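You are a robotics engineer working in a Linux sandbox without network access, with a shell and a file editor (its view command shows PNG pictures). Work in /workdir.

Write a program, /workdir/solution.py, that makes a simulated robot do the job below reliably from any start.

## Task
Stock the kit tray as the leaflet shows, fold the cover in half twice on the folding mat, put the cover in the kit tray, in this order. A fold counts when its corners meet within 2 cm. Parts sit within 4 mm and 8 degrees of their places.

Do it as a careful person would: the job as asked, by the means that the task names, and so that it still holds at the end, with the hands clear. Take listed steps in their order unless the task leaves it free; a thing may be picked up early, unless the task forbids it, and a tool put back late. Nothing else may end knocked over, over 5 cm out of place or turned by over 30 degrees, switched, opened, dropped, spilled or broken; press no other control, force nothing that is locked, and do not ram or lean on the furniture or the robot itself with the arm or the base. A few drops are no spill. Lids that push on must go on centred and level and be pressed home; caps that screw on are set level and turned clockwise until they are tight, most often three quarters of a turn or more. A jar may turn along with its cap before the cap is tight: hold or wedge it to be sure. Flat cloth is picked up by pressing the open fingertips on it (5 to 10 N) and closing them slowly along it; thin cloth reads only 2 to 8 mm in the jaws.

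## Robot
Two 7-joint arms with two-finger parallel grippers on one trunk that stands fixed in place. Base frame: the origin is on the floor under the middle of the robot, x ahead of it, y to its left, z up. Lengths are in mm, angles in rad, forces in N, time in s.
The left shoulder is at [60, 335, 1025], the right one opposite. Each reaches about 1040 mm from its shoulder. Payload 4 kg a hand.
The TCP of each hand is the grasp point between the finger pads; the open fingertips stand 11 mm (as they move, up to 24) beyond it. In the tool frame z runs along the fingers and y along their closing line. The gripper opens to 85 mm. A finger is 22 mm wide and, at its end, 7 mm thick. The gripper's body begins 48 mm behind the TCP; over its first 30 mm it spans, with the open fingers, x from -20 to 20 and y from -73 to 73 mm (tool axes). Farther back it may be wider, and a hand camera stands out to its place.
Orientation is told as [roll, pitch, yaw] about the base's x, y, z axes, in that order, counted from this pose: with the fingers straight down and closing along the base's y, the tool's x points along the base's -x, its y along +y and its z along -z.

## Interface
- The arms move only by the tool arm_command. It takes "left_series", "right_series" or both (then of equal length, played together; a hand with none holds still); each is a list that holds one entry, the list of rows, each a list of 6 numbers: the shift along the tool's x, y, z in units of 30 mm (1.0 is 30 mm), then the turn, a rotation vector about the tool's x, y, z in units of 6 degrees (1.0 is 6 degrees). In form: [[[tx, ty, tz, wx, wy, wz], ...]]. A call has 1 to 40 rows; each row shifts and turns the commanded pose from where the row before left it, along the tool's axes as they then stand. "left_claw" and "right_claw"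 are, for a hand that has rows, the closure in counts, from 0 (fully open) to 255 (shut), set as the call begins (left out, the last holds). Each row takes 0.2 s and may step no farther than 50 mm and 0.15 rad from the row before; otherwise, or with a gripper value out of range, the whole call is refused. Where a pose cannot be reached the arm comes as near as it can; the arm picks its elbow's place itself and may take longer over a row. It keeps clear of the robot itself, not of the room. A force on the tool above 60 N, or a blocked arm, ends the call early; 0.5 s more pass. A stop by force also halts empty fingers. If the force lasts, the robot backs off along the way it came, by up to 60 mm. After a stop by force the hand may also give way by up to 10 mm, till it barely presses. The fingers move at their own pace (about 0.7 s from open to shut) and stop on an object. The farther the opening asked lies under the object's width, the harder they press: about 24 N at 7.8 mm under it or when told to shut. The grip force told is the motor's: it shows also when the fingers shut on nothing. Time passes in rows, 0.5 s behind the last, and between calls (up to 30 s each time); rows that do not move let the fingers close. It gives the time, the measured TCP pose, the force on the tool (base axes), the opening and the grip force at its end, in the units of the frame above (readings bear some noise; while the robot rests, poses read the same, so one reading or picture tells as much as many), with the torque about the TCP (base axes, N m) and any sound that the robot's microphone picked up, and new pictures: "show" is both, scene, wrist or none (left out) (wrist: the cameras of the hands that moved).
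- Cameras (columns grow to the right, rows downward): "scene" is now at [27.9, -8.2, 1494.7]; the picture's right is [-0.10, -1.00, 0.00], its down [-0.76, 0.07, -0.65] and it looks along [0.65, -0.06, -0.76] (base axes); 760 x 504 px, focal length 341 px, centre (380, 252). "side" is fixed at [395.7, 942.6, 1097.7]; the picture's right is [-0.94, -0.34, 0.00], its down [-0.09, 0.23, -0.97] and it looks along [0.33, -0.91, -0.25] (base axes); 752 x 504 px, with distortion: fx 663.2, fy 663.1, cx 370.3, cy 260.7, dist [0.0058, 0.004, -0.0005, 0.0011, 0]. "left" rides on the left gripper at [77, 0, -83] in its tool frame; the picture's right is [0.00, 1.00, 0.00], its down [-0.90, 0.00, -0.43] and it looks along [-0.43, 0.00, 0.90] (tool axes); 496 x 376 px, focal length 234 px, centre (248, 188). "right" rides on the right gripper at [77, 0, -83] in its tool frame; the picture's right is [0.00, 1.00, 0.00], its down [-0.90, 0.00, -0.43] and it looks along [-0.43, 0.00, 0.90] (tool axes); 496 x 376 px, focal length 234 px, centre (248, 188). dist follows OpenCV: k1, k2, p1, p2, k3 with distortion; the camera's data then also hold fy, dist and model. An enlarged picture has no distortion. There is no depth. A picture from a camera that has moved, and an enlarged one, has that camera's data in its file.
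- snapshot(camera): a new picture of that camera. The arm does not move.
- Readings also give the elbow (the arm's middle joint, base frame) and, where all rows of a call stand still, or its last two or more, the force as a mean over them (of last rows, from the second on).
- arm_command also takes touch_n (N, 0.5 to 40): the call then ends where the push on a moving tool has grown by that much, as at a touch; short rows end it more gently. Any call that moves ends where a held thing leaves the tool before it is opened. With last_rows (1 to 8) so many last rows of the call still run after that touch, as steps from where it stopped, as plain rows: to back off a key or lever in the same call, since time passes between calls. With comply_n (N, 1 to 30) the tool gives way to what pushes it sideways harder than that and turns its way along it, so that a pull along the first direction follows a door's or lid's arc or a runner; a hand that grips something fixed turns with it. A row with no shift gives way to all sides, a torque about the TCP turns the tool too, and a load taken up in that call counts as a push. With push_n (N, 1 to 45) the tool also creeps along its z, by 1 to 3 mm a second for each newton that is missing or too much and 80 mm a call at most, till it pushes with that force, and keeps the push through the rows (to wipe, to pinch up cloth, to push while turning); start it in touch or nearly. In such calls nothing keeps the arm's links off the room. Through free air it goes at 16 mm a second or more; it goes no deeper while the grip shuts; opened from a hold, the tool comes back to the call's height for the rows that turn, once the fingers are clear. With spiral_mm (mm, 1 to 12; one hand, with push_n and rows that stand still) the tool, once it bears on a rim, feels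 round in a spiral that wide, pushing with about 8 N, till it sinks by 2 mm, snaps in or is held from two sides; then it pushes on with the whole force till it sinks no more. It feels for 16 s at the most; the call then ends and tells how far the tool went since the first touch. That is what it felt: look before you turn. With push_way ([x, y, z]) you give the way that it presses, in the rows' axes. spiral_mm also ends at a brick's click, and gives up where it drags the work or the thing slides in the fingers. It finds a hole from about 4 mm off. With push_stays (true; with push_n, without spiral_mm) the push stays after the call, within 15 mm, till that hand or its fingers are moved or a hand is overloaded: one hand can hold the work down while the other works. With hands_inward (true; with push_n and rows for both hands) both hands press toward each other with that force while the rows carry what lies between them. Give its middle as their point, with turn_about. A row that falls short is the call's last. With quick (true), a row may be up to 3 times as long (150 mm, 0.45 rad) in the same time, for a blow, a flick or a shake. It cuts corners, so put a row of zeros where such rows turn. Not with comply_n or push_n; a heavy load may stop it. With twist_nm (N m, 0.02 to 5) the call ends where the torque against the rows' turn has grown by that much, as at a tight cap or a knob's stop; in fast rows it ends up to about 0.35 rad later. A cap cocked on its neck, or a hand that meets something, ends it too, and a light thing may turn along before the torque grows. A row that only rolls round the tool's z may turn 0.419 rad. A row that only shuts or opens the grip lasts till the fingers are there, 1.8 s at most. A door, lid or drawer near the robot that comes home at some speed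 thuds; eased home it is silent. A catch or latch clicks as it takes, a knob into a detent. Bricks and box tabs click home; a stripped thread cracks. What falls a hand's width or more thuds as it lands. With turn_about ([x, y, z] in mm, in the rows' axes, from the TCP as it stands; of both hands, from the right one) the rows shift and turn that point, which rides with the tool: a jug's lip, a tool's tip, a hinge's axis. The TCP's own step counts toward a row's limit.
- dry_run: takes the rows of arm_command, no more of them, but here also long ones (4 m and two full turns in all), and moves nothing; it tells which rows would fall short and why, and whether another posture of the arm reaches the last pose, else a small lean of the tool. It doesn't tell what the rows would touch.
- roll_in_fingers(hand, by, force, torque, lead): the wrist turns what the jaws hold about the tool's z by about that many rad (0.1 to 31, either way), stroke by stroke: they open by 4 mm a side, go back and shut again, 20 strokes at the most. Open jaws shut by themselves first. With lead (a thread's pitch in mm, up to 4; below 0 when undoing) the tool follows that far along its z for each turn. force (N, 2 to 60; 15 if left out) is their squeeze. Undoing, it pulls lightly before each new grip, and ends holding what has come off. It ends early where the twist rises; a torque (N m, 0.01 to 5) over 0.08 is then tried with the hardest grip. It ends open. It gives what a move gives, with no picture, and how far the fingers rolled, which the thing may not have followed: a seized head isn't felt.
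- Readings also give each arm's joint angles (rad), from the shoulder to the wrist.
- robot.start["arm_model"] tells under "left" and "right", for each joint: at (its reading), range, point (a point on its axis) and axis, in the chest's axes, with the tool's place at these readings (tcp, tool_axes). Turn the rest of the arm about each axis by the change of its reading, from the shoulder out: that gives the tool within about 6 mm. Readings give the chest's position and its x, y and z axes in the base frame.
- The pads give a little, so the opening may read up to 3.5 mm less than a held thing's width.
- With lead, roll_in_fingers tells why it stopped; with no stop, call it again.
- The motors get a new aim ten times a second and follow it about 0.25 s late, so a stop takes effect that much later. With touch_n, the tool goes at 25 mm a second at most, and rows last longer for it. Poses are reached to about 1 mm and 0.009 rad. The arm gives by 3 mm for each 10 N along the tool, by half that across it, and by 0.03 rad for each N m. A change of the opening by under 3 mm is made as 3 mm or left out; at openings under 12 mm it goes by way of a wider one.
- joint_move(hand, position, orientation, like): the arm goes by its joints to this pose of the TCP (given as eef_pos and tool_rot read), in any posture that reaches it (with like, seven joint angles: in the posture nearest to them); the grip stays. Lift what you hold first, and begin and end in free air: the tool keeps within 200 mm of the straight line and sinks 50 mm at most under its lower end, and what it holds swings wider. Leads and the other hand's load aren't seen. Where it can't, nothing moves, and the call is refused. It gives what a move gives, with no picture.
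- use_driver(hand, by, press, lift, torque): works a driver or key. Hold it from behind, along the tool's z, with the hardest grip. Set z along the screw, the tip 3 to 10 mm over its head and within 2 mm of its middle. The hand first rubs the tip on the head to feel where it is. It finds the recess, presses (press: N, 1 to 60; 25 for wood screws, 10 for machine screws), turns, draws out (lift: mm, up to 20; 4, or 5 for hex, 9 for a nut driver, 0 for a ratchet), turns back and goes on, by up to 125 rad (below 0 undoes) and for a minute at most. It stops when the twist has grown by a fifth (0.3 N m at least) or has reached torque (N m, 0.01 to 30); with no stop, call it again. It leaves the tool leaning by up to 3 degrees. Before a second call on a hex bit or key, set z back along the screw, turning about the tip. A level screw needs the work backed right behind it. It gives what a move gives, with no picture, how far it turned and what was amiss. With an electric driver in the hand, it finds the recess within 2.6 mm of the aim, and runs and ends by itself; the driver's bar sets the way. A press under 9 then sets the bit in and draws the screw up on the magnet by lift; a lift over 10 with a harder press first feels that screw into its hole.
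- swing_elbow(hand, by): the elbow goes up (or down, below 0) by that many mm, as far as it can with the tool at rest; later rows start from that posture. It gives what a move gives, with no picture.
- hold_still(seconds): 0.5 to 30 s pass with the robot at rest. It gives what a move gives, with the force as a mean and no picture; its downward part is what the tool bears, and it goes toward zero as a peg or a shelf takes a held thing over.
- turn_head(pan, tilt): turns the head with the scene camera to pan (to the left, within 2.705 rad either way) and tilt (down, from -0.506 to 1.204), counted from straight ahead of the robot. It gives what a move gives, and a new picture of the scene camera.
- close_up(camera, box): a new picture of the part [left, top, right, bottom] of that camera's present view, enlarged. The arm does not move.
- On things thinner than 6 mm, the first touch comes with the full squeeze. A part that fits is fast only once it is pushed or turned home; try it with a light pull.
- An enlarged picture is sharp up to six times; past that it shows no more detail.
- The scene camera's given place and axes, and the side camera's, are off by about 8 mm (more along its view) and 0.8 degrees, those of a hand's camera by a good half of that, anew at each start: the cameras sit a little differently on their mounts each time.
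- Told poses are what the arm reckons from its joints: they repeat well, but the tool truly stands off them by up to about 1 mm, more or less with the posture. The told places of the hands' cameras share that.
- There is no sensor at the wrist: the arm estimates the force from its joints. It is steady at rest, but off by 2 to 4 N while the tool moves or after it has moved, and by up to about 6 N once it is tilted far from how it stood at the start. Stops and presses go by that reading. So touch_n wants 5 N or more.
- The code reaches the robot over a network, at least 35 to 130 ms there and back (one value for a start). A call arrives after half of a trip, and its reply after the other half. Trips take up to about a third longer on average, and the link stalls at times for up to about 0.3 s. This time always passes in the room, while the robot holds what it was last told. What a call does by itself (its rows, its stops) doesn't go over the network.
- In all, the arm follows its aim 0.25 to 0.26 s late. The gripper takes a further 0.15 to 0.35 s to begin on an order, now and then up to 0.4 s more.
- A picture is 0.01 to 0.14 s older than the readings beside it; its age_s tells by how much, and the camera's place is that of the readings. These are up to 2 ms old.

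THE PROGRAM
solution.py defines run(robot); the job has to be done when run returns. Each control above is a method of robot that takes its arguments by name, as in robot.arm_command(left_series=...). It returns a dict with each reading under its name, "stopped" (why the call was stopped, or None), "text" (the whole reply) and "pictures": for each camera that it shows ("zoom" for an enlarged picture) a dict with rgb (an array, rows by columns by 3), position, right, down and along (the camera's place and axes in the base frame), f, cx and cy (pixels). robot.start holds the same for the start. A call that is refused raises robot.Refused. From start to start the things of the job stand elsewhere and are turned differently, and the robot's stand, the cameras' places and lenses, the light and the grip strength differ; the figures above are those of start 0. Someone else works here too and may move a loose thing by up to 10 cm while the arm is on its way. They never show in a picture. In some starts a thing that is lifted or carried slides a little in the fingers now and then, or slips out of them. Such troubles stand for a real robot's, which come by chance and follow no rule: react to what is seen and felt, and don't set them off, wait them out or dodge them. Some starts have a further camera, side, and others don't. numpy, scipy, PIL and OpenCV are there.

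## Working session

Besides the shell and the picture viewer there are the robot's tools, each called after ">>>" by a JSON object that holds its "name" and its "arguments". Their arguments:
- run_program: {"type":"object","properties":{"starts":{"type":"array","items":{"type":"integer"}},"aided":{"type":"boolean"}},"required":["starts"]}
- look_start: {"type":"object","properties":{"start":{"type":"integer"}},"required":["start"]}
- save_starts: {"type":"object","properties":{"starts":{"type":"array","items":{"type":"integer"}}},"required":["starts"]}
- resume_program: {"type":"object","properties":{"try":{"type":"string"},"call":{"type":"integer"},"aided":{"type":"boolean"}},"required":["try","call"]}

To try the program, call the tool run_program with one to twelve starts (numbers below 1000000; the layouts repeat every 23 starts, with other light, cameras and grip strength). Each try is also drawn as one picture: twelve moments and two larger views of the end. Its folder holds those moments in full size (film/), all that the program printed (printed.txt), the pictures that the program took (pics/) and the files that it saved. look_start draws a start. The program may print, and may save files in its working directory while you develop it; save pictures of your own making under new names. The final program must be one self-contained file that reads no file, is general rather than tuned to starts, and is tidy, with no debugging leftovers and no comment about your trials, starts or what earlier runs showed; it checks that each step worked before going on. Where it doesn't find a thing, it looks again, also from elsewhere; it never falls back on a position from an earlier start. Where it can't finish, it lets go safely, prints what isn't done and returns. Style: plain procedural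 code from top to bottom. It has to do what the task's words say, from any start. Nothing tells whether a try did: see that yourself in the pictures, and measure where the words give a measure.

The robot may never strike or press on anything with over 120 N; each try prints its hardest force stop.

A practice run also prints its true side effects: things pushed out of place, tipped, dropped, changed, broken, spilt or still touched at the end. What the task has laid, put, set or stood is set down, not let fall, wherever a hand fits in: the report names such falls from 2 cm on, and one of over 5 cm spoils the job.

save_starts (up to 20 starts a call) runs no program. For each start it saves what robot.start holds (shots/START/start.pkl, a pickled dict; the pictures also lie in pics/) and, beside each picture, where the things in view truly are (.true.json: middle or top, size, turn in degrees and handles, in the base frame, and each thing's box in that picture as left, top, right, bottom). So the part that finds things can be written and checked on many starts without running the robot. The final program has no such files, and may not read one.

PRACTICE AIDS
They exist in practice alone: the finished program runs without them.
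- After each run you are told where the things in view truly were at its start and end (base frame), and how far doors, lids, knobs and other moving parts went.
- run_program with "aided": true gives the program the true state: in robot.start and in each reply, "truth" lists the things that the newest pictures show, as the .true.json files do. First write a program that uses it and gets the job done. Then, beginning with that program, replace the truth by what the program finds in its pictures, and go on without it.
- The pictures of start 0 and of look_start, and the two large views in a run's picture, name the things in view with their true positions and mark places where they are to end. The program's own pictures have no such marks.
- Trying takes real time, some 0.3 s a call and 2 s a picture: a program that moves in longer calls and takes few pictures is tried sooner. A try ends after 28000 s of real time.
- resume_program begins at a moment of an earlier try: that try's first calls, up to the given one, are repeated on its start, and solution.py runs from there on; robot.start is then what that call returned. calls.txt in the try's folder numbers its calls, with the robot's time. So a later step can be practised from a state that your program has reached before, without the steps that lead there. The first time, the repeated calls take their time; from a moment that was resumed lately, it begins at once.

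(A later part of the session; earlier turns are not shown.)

```bash
cd /workdir; cat dev/head.py dev/motion.py dev/cloth.py
```

```text
"""Stock the kit tray, spread the cover, fold it twice and lay it in the tray.

Lengths are in mm, angles in rad. A hand pose is [x, y, z, yaw, lean_x, lean_y], where the lean
points the way in which the fingers tip out of the vertical. A frame on the table is [x, y, yaw].
"""
from itertools import product

import cv2
import numpy as np
from scipy.ndimage import minimum_filter1d
from scipy.optimize import least_squares
from scipy.spatial.transform import Rotation

UP = np.array([0.0, 0.0, 1.0])
HAND_DOWN = np.diag([-1.0, 1.0, -1.0])
SHOULDER = {"left": np.array([60.0, 335.0, 1025.0]), "right": np.array([60.0, -335.0, 1025.0])}
UPPER_ARM, FOREARM, WRIST_TO_TCP = 421.0, 314.4, 309.5
HAND_CAMERA = np.array([77.0, 0.0, -83.0])
EASY_JOINTS = [0.0, 0.25, 0.0, 1.75, 0.0, 1.15, 0.0]
WORKSPACE = (300, -950), (1350, 800)
HANDS, CAMERAS = ("left", "right"), ("left", "right", "scene")

MAT_SIZE, MAT_TOP = np.array([420.0, 500.0]), 2.0
TRAY_SIZE, TRAY_RIM, TRAY_FLOOR = np.array([320.0, 290.0]), 27.2, 4.0
BAY, PEG_ROW, PEG_TOP, HOLE = 40.0, -118.0, 49.5, 6.0
BAY_SIZE, BOX_LENGTH = np.array([232.0, 282.0]), 70.0
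# The tray's walls, ribs and pegs in its own frame: centre x and y, half sizes, height over the table.
TRAY_BLOCKS = np.array([(x, 0, 2, 145, TRAY_RIM) for x in (-158, -78, 158)] + [(0, y, 160, 2, TRAY_RIM) for y in (-143, 143)]
                       + [(PEG_ROW, y, 38, 1.5, 18) for y in (-126, -90)] + [(PEG_ROW, y, 4, 4, PEG_TOP) for y in (108, 36, -36)])
# Width across the jaws, height, and height of the fingertips over the part's foot when it is held.
PARTS = {"spool": (37.0, 66.0, 36.0), "coil": (50.0, 24.0, 9.0), "reel": (50.0, 25.0, 9.0), "box": (30.0, 45.0, 24.0)}
# The leaflet's steps: part, its place along the row of pegs, and its foot's height over the tray's floor.
KIT = [("spool", 108.0, 0.0), ("coil", 36.0, 0.0), ("reel", -36.0, 0.0),
       ("coil", 36.0, 24.0), ("reel", -36.0, 25.0), ("box", -108.0, 0.0)]
COVER_SIZE = np.array([348.0, 414.0])
# How far the jaws open to pinch cloth from above and to clamp it from the side, and the hand's lean for the clamp.
PINCH, CLAMP, CLAMP_LEAN = 36.0, 56.0, 1.2
CHANCE = np.random.default_rng(1)

now = {}
room = {}


def vec(*values):
    return np.array(values, float)


def norm(v):
    return float(np.linalg.norm(v))


def unit(v):
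    return np.asarray(v, float) / max(norm(v), 1e-9)


def heading(angle):
    return vec(np.cos(angle), np.sin(angle))


def bearing(v):
    return float(np.arctan2(v[1], v[0]))


def wrap(angle, period=2 * np.pi):
    return (angle + period / 2) % period - period / 2


def turn(rotvec):
    return cv2.Rodrigues(np.array(rotvec, float))[0]


def axes(pose):
    return turn([pose[5], -pose[4], 0]) @ turn([0, 0, pose[3]]) @ HAND_DOWN


def home_yaw(hand):
    return np.pi if hand == "left" else -np.pi


def measured(hand):
    return (np.array(now[hand + "_eef_pos"], float),
            Rotation.from_euler("xyz", now[hand + "_tool_rot"]).as_matrix() @ HAND_DOWN)


def here(hand):
    place, frame = measured(hand)
    lean = unit(frame[:2, 2]) * np.arccos(np.clip(-frame[2, 2], -1, 1))
    upright = turn([-lean[1], lean[0], 0]) @ frame
    last = now.get(hand + "_yaw", home_yaw(hand) - np.sign(home_yaw(hand)) * now[hand + "_joint angles"][6])
    return np.r_[place, last + wrap(bearing(-upright[:, 0]) - last), lean]


def opening(hand):
    return now[hand + "_gripper_width"]


def tip_length(width):
    return np.sqrt(57.7 ** 2 - (width / 2 - 5.2) ** 2) - 33.0


def counts(width):
    return int(np.clip(round(255 * (1 - width / 85.0)), 0, 255))


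def yaw_for(hand, closing):
    return home_yaw(hand) + wrap(closing - np.pi / 2 - home_yaw(hand), np.pi)


def forearm_way(hand, wrist):
    span, along = norm(wrist - SHOULDER[hand]), unit(wrist - SHOULDER[hand])
    at_wrist = np.arccos(np.clip((span ** 2 + FOREARM ** 2 - UPPER_ARM ** 2) / (2 * span * FOREARM), -1, 1))
    return np.cos(at_wrist) * along - np.sin(at_wrist) * unit(UP - along[2] * along)


def within_reach(hand, pose):
    fingers = axes(pose)[:, 2]
    wrist = pose[:3] - WRIST_TO_TCP * fingers
    return 300 < norm(wrist - SHOULDER[hand]) < 722 and forearm_way(hand, wrist) @ fingers > np.cos(1.8)


def reaching(hand, place, yaw, way=None, least=0.0, most=1.4, tip=0.0):
    """The least leaning pose that brings the point this far beyond the TCP to the place, or None."""
    outward = unit((place - SHOULDER[hand])[:2])
    way = outward if way is None else way * np.copysign(1, way @ outward)
    for lean in np.arange(least, most, 0.02):
        pose = np.r_[place, yaw, lean * way]
        pose[:3] -= tip * axes(pose)[:, 2]
        if within_reach(hand, pose):
            return pose
    return None


def arm_frames(hand, joints):
    model = room["arm_model"][hand]
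    frame, shift, points, lines = np.eye(3), np.array(now["chest position"], float), [], []
    for point, axis, change in zip(np.array(model["point"]), model["axis"], joints - np.array(model["at"])):
        points.append(frame @ point + shift)
        lines.append(frame @ axis)
        step = turn(unit(axis) * change)
        shift, frame = shift + frame @ (point - step @ point), frame @ step
    return frame @ model["tcp"] + shift, frame @ np.transpose(model["tool_axes"]), np.array(points), np.array(lines)


def follow(hand, joints, pose):
    for _ in range(3):
        place, frame, points, lines = arm_frames(hand, joints)
        error = np.r_[(pose[:3] - place) / 1000, Rotation.from_matrix(axes(pose) @ frame.T).as_rotvec()]
        jacobian = np.r_[np.cross(lines, place - points).T / 1000, lines.T]
        joints = joints + jacobian.T @ np.linalg.solve(jacobian @ jacobian.T + 1e-4 * np.eye(6), error)
    return joints


def elbow_sag(hand, joints):
    points = arm_frames(hand, joints)[2]
    along = unit(points[5] - points[1])
    elbow = points[3] - points[1]
    elbow -= (elbow @ along) * along
    return (unit(UP - along[2] * along) * norm(elbow) - elbow)[2], points[3]


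def rows_before_elbow_strays(hand, path, raised):
    joints = np.array(now[hand + "_joint angles"], float)
    most = max(110, raised * (elbow_sag(hand, joints)[0] + 70))
    for done, pose in enumerate(path):
        joints = follow(hand, joints, pose)
        sag, elbow = elbow_sag(hand, joints)
        if sag > most or (sag > 8 and elbow[1] < room["wall"] + 120):
            return done
    return len(path)


def note(reply):
    now.update(reply)
    now.update({hand + "_yaw": here(hand)[3] for hand in HANDS})
    return reply


def rows_along(start, path):
    place, frame, rows = start[:3], axes(start), []
    for pose in path:
        spin = Rotation.from_matrix(frame.T @ axes(pose)).as_rotvec()
        rows.append(np.r_[frame.T @ (pose[:3] - place) / 30, np.degrees(spin) / 6].tolist())
        place, frame = pose[:3], axes(pose)
    return rows


def move(robot, goals, step=42.0, rest=0, grip=None, **options):
    goals = {hand: np.atleast_2d(poses) for hand, poses in goals.items()}
    paths = {hand: [here(hand)] for hand in goals}
    for leg in range(max(len(poses) for poses in goals.values())):
        changes = {hand: poses[min(leg, len(poses) - 1)] - paths[hand][-1] for hand, poses in goals.items()}
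        count = 1 + int(max(max(norm(c[:3]) / step, (abs(c[3]) + norm(c[4:])) / 0.135) for c in changes.values()))
        for hand, change in changes.items():
            paths[hand] += list(paths[hand][-1] + np.outer(np.arange(1, count + 1) / count, change))
    paths = {hand: path[1:] + [path[-1]] * rest for hand, path in paths.items()}
    options.update({hand + "_claw": counts(width) for hand, width in (grip or {}).items()})
    raised = False
    while True:
        clear = {hand: rows_before_elbow_strays(hand, path[:40], raised) for hand, path in paths.items()}
        left = len(next(iter(paths.values())))
        count = min(clear.values())
        if not raised and count < min(left, 40):
            for hand in paths:
                if clear[hand] < min(left, 40) and elbow_sag(hand, now[hand + "_joint angles"])[0] > 3:
                    note(robot.swing_elbow(hand=hand, by=300))
            raised = True
            continue
        count = max(min([count] + [sum(abs(pose[3] - here(hand)[3]) < 2.9 for pose in path) for hand, path in paths.items()]), 1)
        series = {hand + "_series": [rows_along(here(hand), path[:count])] for hand, path in paths.items()}
        if note(robot.arm_command(**series, **options))["stopped"]:
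            return False
        if any(norm(here(hand)[:3] - path[count - 1][:3]) > 15 or abs(here(hand)[3] - path[count - 1][3]) > 0.15
               for hand, path in paths.items()):
            return False
        if count == left:
            return True
        paths, raised = {hand: path[count:] for hand, path in paths.items()}, False


def stay(robot, hands, rows, grip=None, **options):
    options.update({hand + "_claw": counts(width) for hand, width in (grip or {}).items()})
    return note(robot.arm_command(**{hand + "_series": [[[0.0] * 6] * rows] for hand in hands}, **options))


def shifted(pose, x=0.0, y=0.0, z=0.0):
    return pose + vec(x, y, z, 0, 0, 0)


def mat_top():
    return room["table"] + MAT_TOP


def is_cover(rgb):
    glare = rgb[..., 0] > 225
    return (tint(rgb, 0, 2) > 0.2 - 0.1 * glare) & (tint(rgb, 1, 2) > 0.14 - 0.05 * glare) & (abs(tint(rgb, 0, 1) - 0.09) < 0.19)


def cover_outline(picture, low, high):
    """The cover's outline on the mat's level, anticlockwise with a point every 2 mm, or None."""
    grid = lattice(low, high, 1.0)
    yellow = np.uint8(is_cover(cv2.blur(plan_view(picture, grid, mat_top() + 1.5), (3, 3))))
    contours = cv2.findContours(cv2.morphologyEx(yellow, cv2.MORPH_OPEN, np.ones((3, 3))), cv2.RETR_EXTERNAL, cv2.CHAIN_APPROX_NONE)[0]
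    contour = max(contours, key=cv2.contourArea, default=None)
    if contour is None or cv2.contourArea(contour) < 1500:
        return None
    points = grid[contour[:, 0, 1], contour[:, 0, 0]]
    points = sum(np.roll(points, shift, axis=0) for shift in range(-2, 3)) / 5
    points = points[::1 if cv2.contourArea(np.float32(points), oriented=True) > 0 else -1]
    run = np.r_[0, np.cumsum(np.linalg.norm(np.diff(points, axis=0), axis=1))]
    return np.column_stack([np.interp(np.arange(0, run[-1], 2.0), run, values) for values in points.T])


def area(outline):
    return cv2.contourArea(np.float32(outline))


def cross(a, b):
    return a[..., 0] * b[..., 1] - a[..., 1] * b[..., 0]


def tips_of(outline):
    """The outline's pointed places: where they are, their two legs, and how far they are from a crisp right angle."""
    angles, tips = 0, []
    for span in (20, 10):
        back, ahead = np.roll(outline, span, axis=0) - outline, np.roll(outline, -span, axis=0) - outline
        angles = angles + np.arctan2(cross(ahead, back), (ahead * back).sum(1)) % (2 * np.pi) / 2
    for index in np.flatnonzero((angles < 2.45) & (angles == minimum_filter1d(angles, 25, mode="wrap"))):
        legs, middles, bend = [], [], 0.0
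        for side in (-1, 1):
            points = outline[(index + side * np.arange(4, 26)) % len(outline)]
            way, across = np.linalg.svd(points - points.mean(0))[2]
            legs.append(way * np.sign(way @ (points[-1] - points[0])))
            middles.append(points.mean(0))
            bend += np.std(points @ across)
        apex = middles[0] + legs[0] * cross(middles[1] - middles[0], legs[1]) / (cross(legs[0], legs[1]) + 1e-9)
        blunt = norm(apex - outline[index])
        flaw = bend / 3 + max(blunt - 2, 0) / 8 + abs(np.arccos(legs[0] @ legs[1]) - np.pi / 2) / 0.5
        tips.append(dict(place=apex if blunt < 5 else outline[index], legs=legs, flaw=min(flaw, 3),
                         outward=-unit(unit(back[index]) + unit(ahead[index]))))
    return tips


def view_cover(robot):
    """The cover's outline as the scene camera shows it, looking wider if it is not wholly on the mat."""
    for spare in (40, 250):
        low, high = room["mat"][:2] - MAT_SIZE / 2 - spare, room["mat"][:2] + MAT_SIZE / 2 + spare + 30
        picture = zoom_on(robot, "scene", room["scene"], at_level([low, high, (low[0], high[1]), (high[0], low[1])], mat_top()))
        outline = cover_outline(picture, low, high)
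        if outline is not None and (spare > 40 or (outline.min(0) > low + 3).all() and (outline.max(0) < high - 4).all()):
            return outline
    raise RuntimeError("the cover was not found")


def park(robot):
    """Take both hands out of the scene camera's view, and unwind a wrist that has flipped over."""
    arrived = move(robot, {hand: parked(hand) for hand in HANDS}, grip={hand: PINCH for hand in HANDS})
    for hand in HANDS:
        if now[hand + "_joint angles"][5] < 0 or not arrived:
            note(robot.joint_move(hand=hand, position=parked(hand)[:3].tolist(), orientation=[0, 0, np.pi], like=EASY_JOINTS))
            now[hand + "_yaw"] = home_yaw(hand)


def see_cover(robot):
    park(robot)
    return view_cover(robot)


def corners_of(outline):
    """Near right, far right, far left and near left corner of the four straight sides that fit the outline best."""
    centre, _, degrees = cv2.minAreaRect(np.float32(outline))
    local = base_to_local(np.r_[centre, wrap(np.radians(degrees), np.pi / 2)], outline)
    ends, lines = [np.argmax(local @ way) for way in ((-1, -1), (1, -1), (1, 1), (-1, 1))], []
    for first, last in zip(ends, np.roll(ends, -1)):
        points = outline[(first + np.int32(np.linspace(0.12, 0.88, 40) * ((last - first) % len(outline)))) % len(outline)]
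        lines.append(cv2.fitLine(np.float32(points), cv2.DIST_L1, 0, 0.01, 0.01).reshape(2, 2))
    return np.array([point + way * cross(other - point, along) / (cross(way, along) + 1e-9)
                     for (way, point), (along, other) in zip(lines, np.roll(lines, 1, axis=0))], float)


def sides_of(corners):
    """Lengths of the right, far, left and near side."""
    return np.linalg.norm(np.roll(corners, -1, axis=0) - corners, axis=1)


def raggedness(outline, corners):
    """How far the outline strays from the four-sided figure at most."""
    strays = [abs(cv2.pointPolygonTest(np.float32(corners), point.tolist(), True)) for point in outline[::2]]
    return max(max(strays), np.linalg.norm(corners[:, None] - outline, axis=-1).min(1).max() * 0.7)


def pinch_pose(hand, spot, closing):
    """The pose that stands both open fingertips on the mat around the spot, or None."""
    pose = reaching(hand, at_level(spot, mat_top() + 80), yaw_for(hand, closing), heading(closing + np.pi / 2), most=0.8, tip=tip_length(PINCH))
    if pose is None:
        return None
    return shifted(pose, *unit(pose[4:]) * min(30 * norm(pose[4:]), 6), 11 * np.sin(norm(pose[4:])) - 80)


def plan_pinch(hand, place, outward, closing=None):
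    """The best way to pinch a tip or an edge, with the jaws closing as nearly as may be along the given bearing."""
    plan = dict(place=place, outward=outward, cost=np.inf, pose=None)
    closing = bearing(outward) if closing is None else closing
    for change in sorted(0.2 * np.arange(-8, 9), key=abs):
        way, off = closing + change, wrap(closing + change - bearing(outward))
        if abs(off) > 1.25 or abs(change) > plan["cost"]:
            continue
        spot = place - 9 * heading(way) + 14 * np.clip(off / 0.7, -1, 1) * heading(way + np.pi / 2)
        pose = pinch_pose(hand, spot, way)
        if pose is not None and abs(change) + 1.5 * norm(pose[4:]) < plan["cost"]:
            plan.update(cost=abs(change) + 1.5 * norm(pose[4:]), pose=pose)
    if outside(room["mat"], MAT_SIZE, place) > 0 and place[0] < room["mat"][0] - MAT_SIZE[0] / 2:
        plan["cost"] += 3
    return plan


def arms_gap(plans):
    """How far the nearer hand stays to its own side of the other arm, seen from above."""
    wrists = {hand: plan["pose"][:3] - WRIST_TO_TCP * axes(plan["pose"])[:, 2] for hand, plan in plans.items()}
    near, far = sorted(HANDS, key=lambda hand: wrists[hand][0])
    return cross(unit((wrists[far] - SHOULDER[far])[:2]), wrists[near] - SHOULDER[far]) * (1 if near == "left" else -1)


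def cover_patch(picture, grid):
    """Which points of the grid show the largest piece of the cover, leaving out its dim reflections."""
    view = plan_view(picture, grid, mat_top() + 2)
    yellow = is_cover(view)
    if yellow.any():
        yellow &= view[..., 1] > 0.45 * np.percentile(view[yellow, 1], 75)
    count, labels, stats, _ = cv2.connectedComponentsWithStats(cv2.morphologyEx(np.uint8(yellow), cv2.MORPH_OPEN, np.ones((3, 3))))
    return labels == 1 + np.argmax(stats[1:, 4]) if count > 1 else labels > 0


def edge_near(picture, place, outward):
    """The cover's outermost point near the place, or None if the cover does not end there."""
    grid = lattice(place - 42, place + 42.5, 1.0)
    points = grid[cover_patch(picture, grid) & (np.linalg.norm(grid - place, axis=-1) < 42)] - place
    if len(points) < 50:
        return None
    best = points[np.argmax(points @ outward - 0.3 * abs(cross(points, outward)))]
    return place + best if norm(best) < 36 else None


def grips_cloth(hand):
    return 0.7 < opening(hand) < 20


def pressing(hand, force):
    return dict(push_n=float(force + np.clip(now[hand + "_force"][2], -2, 4)), push_way=(measured(hand)[1].T @ -UP).tolist())


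def press_and_close(robot, hand, force=8):
    press = pressing(hand, force)
    stay(robot, [hand], 7, **press)
    stay(robot, [hand], 4, grip={hand: 0}, **press)
    return opening(hand) > 1.2


def pinch_once(robot, hand, plan, attempt):
    found = edge_near(snap(robot, hand), plan["place"], plan["outward"])
    LOG('edge', hand, plan["place"], found)
    if found is None:
        return None
    pose = shifted(plan["pose"], *(found - plan["place"] - 7 * attempt * plan["outward"]))
    if not move(robot, {hand: [shifted(pose, z=30), shifted(pose, z=6)]}):
        return None
    return press_and_close(robot, hand, 8 + attempt)


def pinch(robot, plans):
    """Look at each spot from close by, press the open fingertips on it and close them. True if each hand holds."""
    if any(plan["pose"] is None for plan in plans.values()):
        return False
    if not move(robot, {hand: shifted(plan["pose"], z=90) for hand, plan in plans.items()}, rest=2,
                grip={hand: PINCH for hand in plans}):
        return False
    for hand, plan in plans.items():
        for attempt in range(3):
            holds = pinch_once(robot, hand, plan, attempt)
            if holds:
                break
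            if holds is None or attempt == 2:
                return False
            move(robot, {hand: shifted(here(hand), z=6)}, rest=2, grip={hand: PINCH})
            move(robot, {hand: shifted(plan["pose"], z=90)}, rest=2)
    return True


def held_at(hand, place, height, yaw):
    """The pose that holds the pinched cloth this high over the mat."""
    return reaching(hand, at_level(place, mat_top() + height), yaw, tip=tip_length(0))


def pinch_point(hand):
    place, tool = measured(hand)
    return place + tip_length(0) * tool[:, 2]


def carry_cloth(robot, routes, **options):
    """Move the pinches along (x, y, height, yaw) routes; True if that worked and the cloth is still held."""
    goals = {hand: [held_at(hand, point[:2], *point[2:]) for point in route] for hand, route in routes.items()}
    if any(pose is None for poses in goals.values() for pose in poses):
        LOG('no reach', routes)
        return False
    return move(robot, goals, **options) and all(grips_cloth(hand) for hand in routes)


def lay_down(robot, places, stroke, height):
    """Lower the pinches to their places, let go, and stroke the ends that were held flat."""
    def skimming(hand, place):
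        pose = held_at(hand, place, 15, here(hand)[3])
        return shifted(pose, z=mat_top() + height - hand_points(pose, 24)[:, 2].min())

    if not (move(robot, {hand: skimming(hand, place) for hand, place in places.items()}, step=10) and all(map(grips_cloth, places))):
        return False
    LOG('laid', [pinch_point(hand) for hand in places])
    stay(robot, places, 3, grip={hand: 24 for hand in places})
    move(robot, {hand: skimming(hand, place + stroke) for hand, place in places.items()}, step=10)
    move(robot, {hand: held_at(hand, place + stroke, 90, here(hand)[3]) for hand, place in places.items()})
    return True


def give_up_hold(robot):
    """Bring down whatever the hands still hold of the cover, over the mat, and let go."""
    holding = list(filter(grips_cloth, HANDS))
    for hand in sorted(HANDS, key=lambda name: (name in holding, name == "left")):
        point, yaw = pinch_point(hand), here(hand)[3]
        if holding and hand == holding[0] and (point[2] > mat_top() + 80 or outside(room["mat"], MAT_SIZE, point) > 40):
            x, y = room["mat"][:2] - vec(50, 30)
            carry_cloth(robot, {hand: [(*point[:2], 350, yaw), (x, y - 60, 480, yaw), (x, y - 60, 400, yaw), (x, y + 60, 30, yaw)]})
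        stay(robot, [hand], 3, grip={hand: PINCH})
        carry_cloth(robot, {hand: [(*pinch_point(hand)[:2], max(120, pinch_point(hand)[2] - mat_top()), yaw)]})
        move(robot, {hand: parked(hand)})


def trail_out(robot, outline):
    """Hang the cover from the left hand and trail it over the mat; its last tip is a corner, which the right hand takes."""
    middle = outline.mean(0)
    tips = tips_of(outline) + [dict(place=point, outward=unit(point - middle), flaw=4) for point in outline[::40]]
    plans = [plan_pinch("left", tip["place"], tip["outward"]) for tip in tips]
    costs = [plan["cost"] + tip["flaw"] + 1.5 * max(tip["outward"] @ unit(middle), 0) * (tip["flaw"] > 1) for plan, tip in zip(plans, tips)]
    if not pinch(robot, {"left": plans[np.argmin(costs + 1.5 * CHANCE.random(len(costs)))]}):
        return False
    x, y = room["mat"][0] - 60, min(room["mat"][1] - 220, 10)
    if not carry_cloth(robot, {"left": [(*pinch_point("left")[:2], 150, here("left")[3]), (x, y + 40, 560, np.pi)]}, rest=4):
        return False
    route = [(x, y + dy, height, np.pi) for dy, height in ((-10, 520), (130, 400), (340, 200), (500, 70))]
    if not carry_cloth(robot, {"left": route}, step=35):
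        return False
    outline, held = view_cover(robot), pinch_point("left")[:2]
    end = outline[np.argmax(np.linalg.norm(outline - held, axis=1))]
    tips = [tip for tip in tips_of(outline) if norm(tip["place"] - held) > norm(end - held) - 20]
    tip = min(tips, key=lambda tip: tip["flaw"], default=dict(place=end, outward=unit(end - held)))
    return pinch(robot, {"right": plan_pinch("right", tip["place"], tip["outward"])})


def edge_doubt(first, second, last):
    """How unlike the two ends of a long edge these tips look, given the two places that were held last."""
    line, span = second["place"] - first["place"], norm(last[0] - last[1]) if last else 0
    known = [any(norm(tip["place"] - point) < 60 for point in last) for tip in (first, second)]
    flaws = [tip["flaw"] + min(3 * min(norm(leg - way) for leg in tip["legs"]), 2)
             for tip, way in ((first, unit(line)), (second, -unit(line)))]
    fit = (abs(norm(line) - COVER_SIZE + 6) / 20 + (3.2 if span < 340 and last else 1.8, 0)).min()
    if span > 465 and any(known):
        fit, flaws = np.clip((span / 2 + 30 - abs(line[1])) / 12, 0, 5), [first["flaw"], second["flaw"]]
    if all(known) or line[1] > 100 or not 300 < norm(line) < 470:
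        return np.inf
    return fit + sum(min(flaw, 1.5) if was else flaw for flaw, was in zip(flaws, known))


def take_edge(robot, outline, last):
    """Pinch the two tips that look most like the ends of one edge, but not the two that were held last."""
    tips, best = tips_of(outline), (8.5, None)
    options = [(edge_doubt(first, second, last), first, second) for first in tips for second in tips]
    for cost, first, second in sorted(options, key=lambda option: option[0])[:6]:
        plans, across = {}, bearing(second["place"] - first["place"]) + np.pi / 2
        for hand, tip in zip(HANDS, (first, second)):
            off = np.clip(wrap(across - bearing(tip["outward"]), np.pi), -0.9, 0.9)
            plans[hand] = plan_pinch(hand, tip["place"], tip["outward"], bearing(tip["outward"]) + off)
            cost += plans[hand]["cost"] / 2
        if cost < best[0] and arms_gap(plans) > 145:
            best = cost, plans
    LOG('tips', [(np.int32(t["place"]).tolist(), round(float(t["flaw"]), 1)) for t in tips], 'best', round(best[0], 1), [p["place"] for p in (best[1] or {}).values()])
    return best[1] is not None and pinch(robot, best[1])


def lay_out(robot, square):
    """Draw the cover taut between the hands and drag it up over the table's near edge onto the mat.

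    Held by a short side, it is laid askew, so that a long side can be taken next.
    """
    points = {hand: pinch_point(hand)[:2] for hand in HANDS}
    line = points["left"] - points["right"]
    yaws = {hand: here(hand)[3] + wrap(np.pi / 2 - bearing(line)) for hand in HANDS}
    yaws = {hand: yaw + square * wrap(np.pi / 2 - yaw, np.pi) for hand, yaw in yaws.items()}
    yaws = {hand: home_yaw(hand) + np.clip(yaw - home_yaw(hand), -2.2, 2.2) for hand, yaw in yaws.items()}
    lane = vec(room["edge"] + 19, min(room["mat"][1] - 30, 215), 0)

    def abreast(width, *points):
        return {hand: [(*local_to_base(lane, (x, side * width / 2)), height, yaws[hand] + lane[2]) for x, height in points]
                for hand, side in zip(HANDS, (1, -1))}

    routes = {hand: [(*points[hand] - side * 10 * unit(line), 110, here(hand)[3])] + route
              for (hand, route), side in zip(abreast(max(norm(line) - 25, 200), (60, 420)).items(), (1, -1))}
    if not carry_cloth(robot, routes, rest=2):
        return None
    carry_cloth(robot, abreast(535, (60, 420)), step=3, touch_n=5)
    width = norm(pinch_point("left") - pinch_point("right")) - 12
    LOG('width', width)
    if not all(map(grips_cloth, HANDS)):
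        return None
    front, far = -110, 338
    if 280 < width < 340:
        lane, front, far = vec(room["edge"] + 78, min(room["mat"][1] + 145, 295), -0.38), -215, 401
    elif width > 430:
        lane[1] += 25
    places = {hand: vec(*route[0][:2]) for hand, route in abreast(width, (far, 0)).items()}
    carry_cloth(robot, abreast(width, (front, 420), (front, 110), (far - 130, 60), (far - 25, 28)), step=35)
    return list(places.values()) if all(map(grips_cloth, HANDS)) and lay_down(robot, places, 36 * heading(lane[2]), 5) else None


def lies_flat(outline):
    corners = corners_of(outline)
    excess = sides_of(corners).reshape(2, 2) - COVER_SIZE
    LOG('quad', corners.astype(int).tolist(), excess.ravel(), 'ragged %.1f' % raggedness(outline, corners))
    return (raggedness(outline, corners) < 20 and -18 < excess.min() and excess.max() < 28
            and corners[:, 0].min() > room["edge"] and abs(bearing(corners[1] - corners[0])) < 0.2)


def spread_cover(robot):
    """Open the cover until it lies flat on the mat, with a long side toward the robot; gives its corners."""
    last, doubt = None, 0
    for attempt in range(P.get('rounds', 18)):
        TAG('spread', attempt)
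        outline = see_cover(robot)
        if lies_flat(outline):
            return corners_of(outline)
        share = area(outline) / COVER_SIZE.prod()
        doubt += 1 if share > 0.75 else 3
        LOG('share %.2f' % share, doubt)
        if share > 0.43 and doubt < 9 and take_edge(robot, outline, last or []):
            last = lay_out(robot, True)
        elif not any(map(grips_cloth, HANDS)) and trail_out(robot, outline):
            last, doubt = lay_out(robot, False), -3
        else:
            last = None
        if last is None:
            give_up_hold(robot)
    raise RuntimeError("the cover could not be spread out")
```

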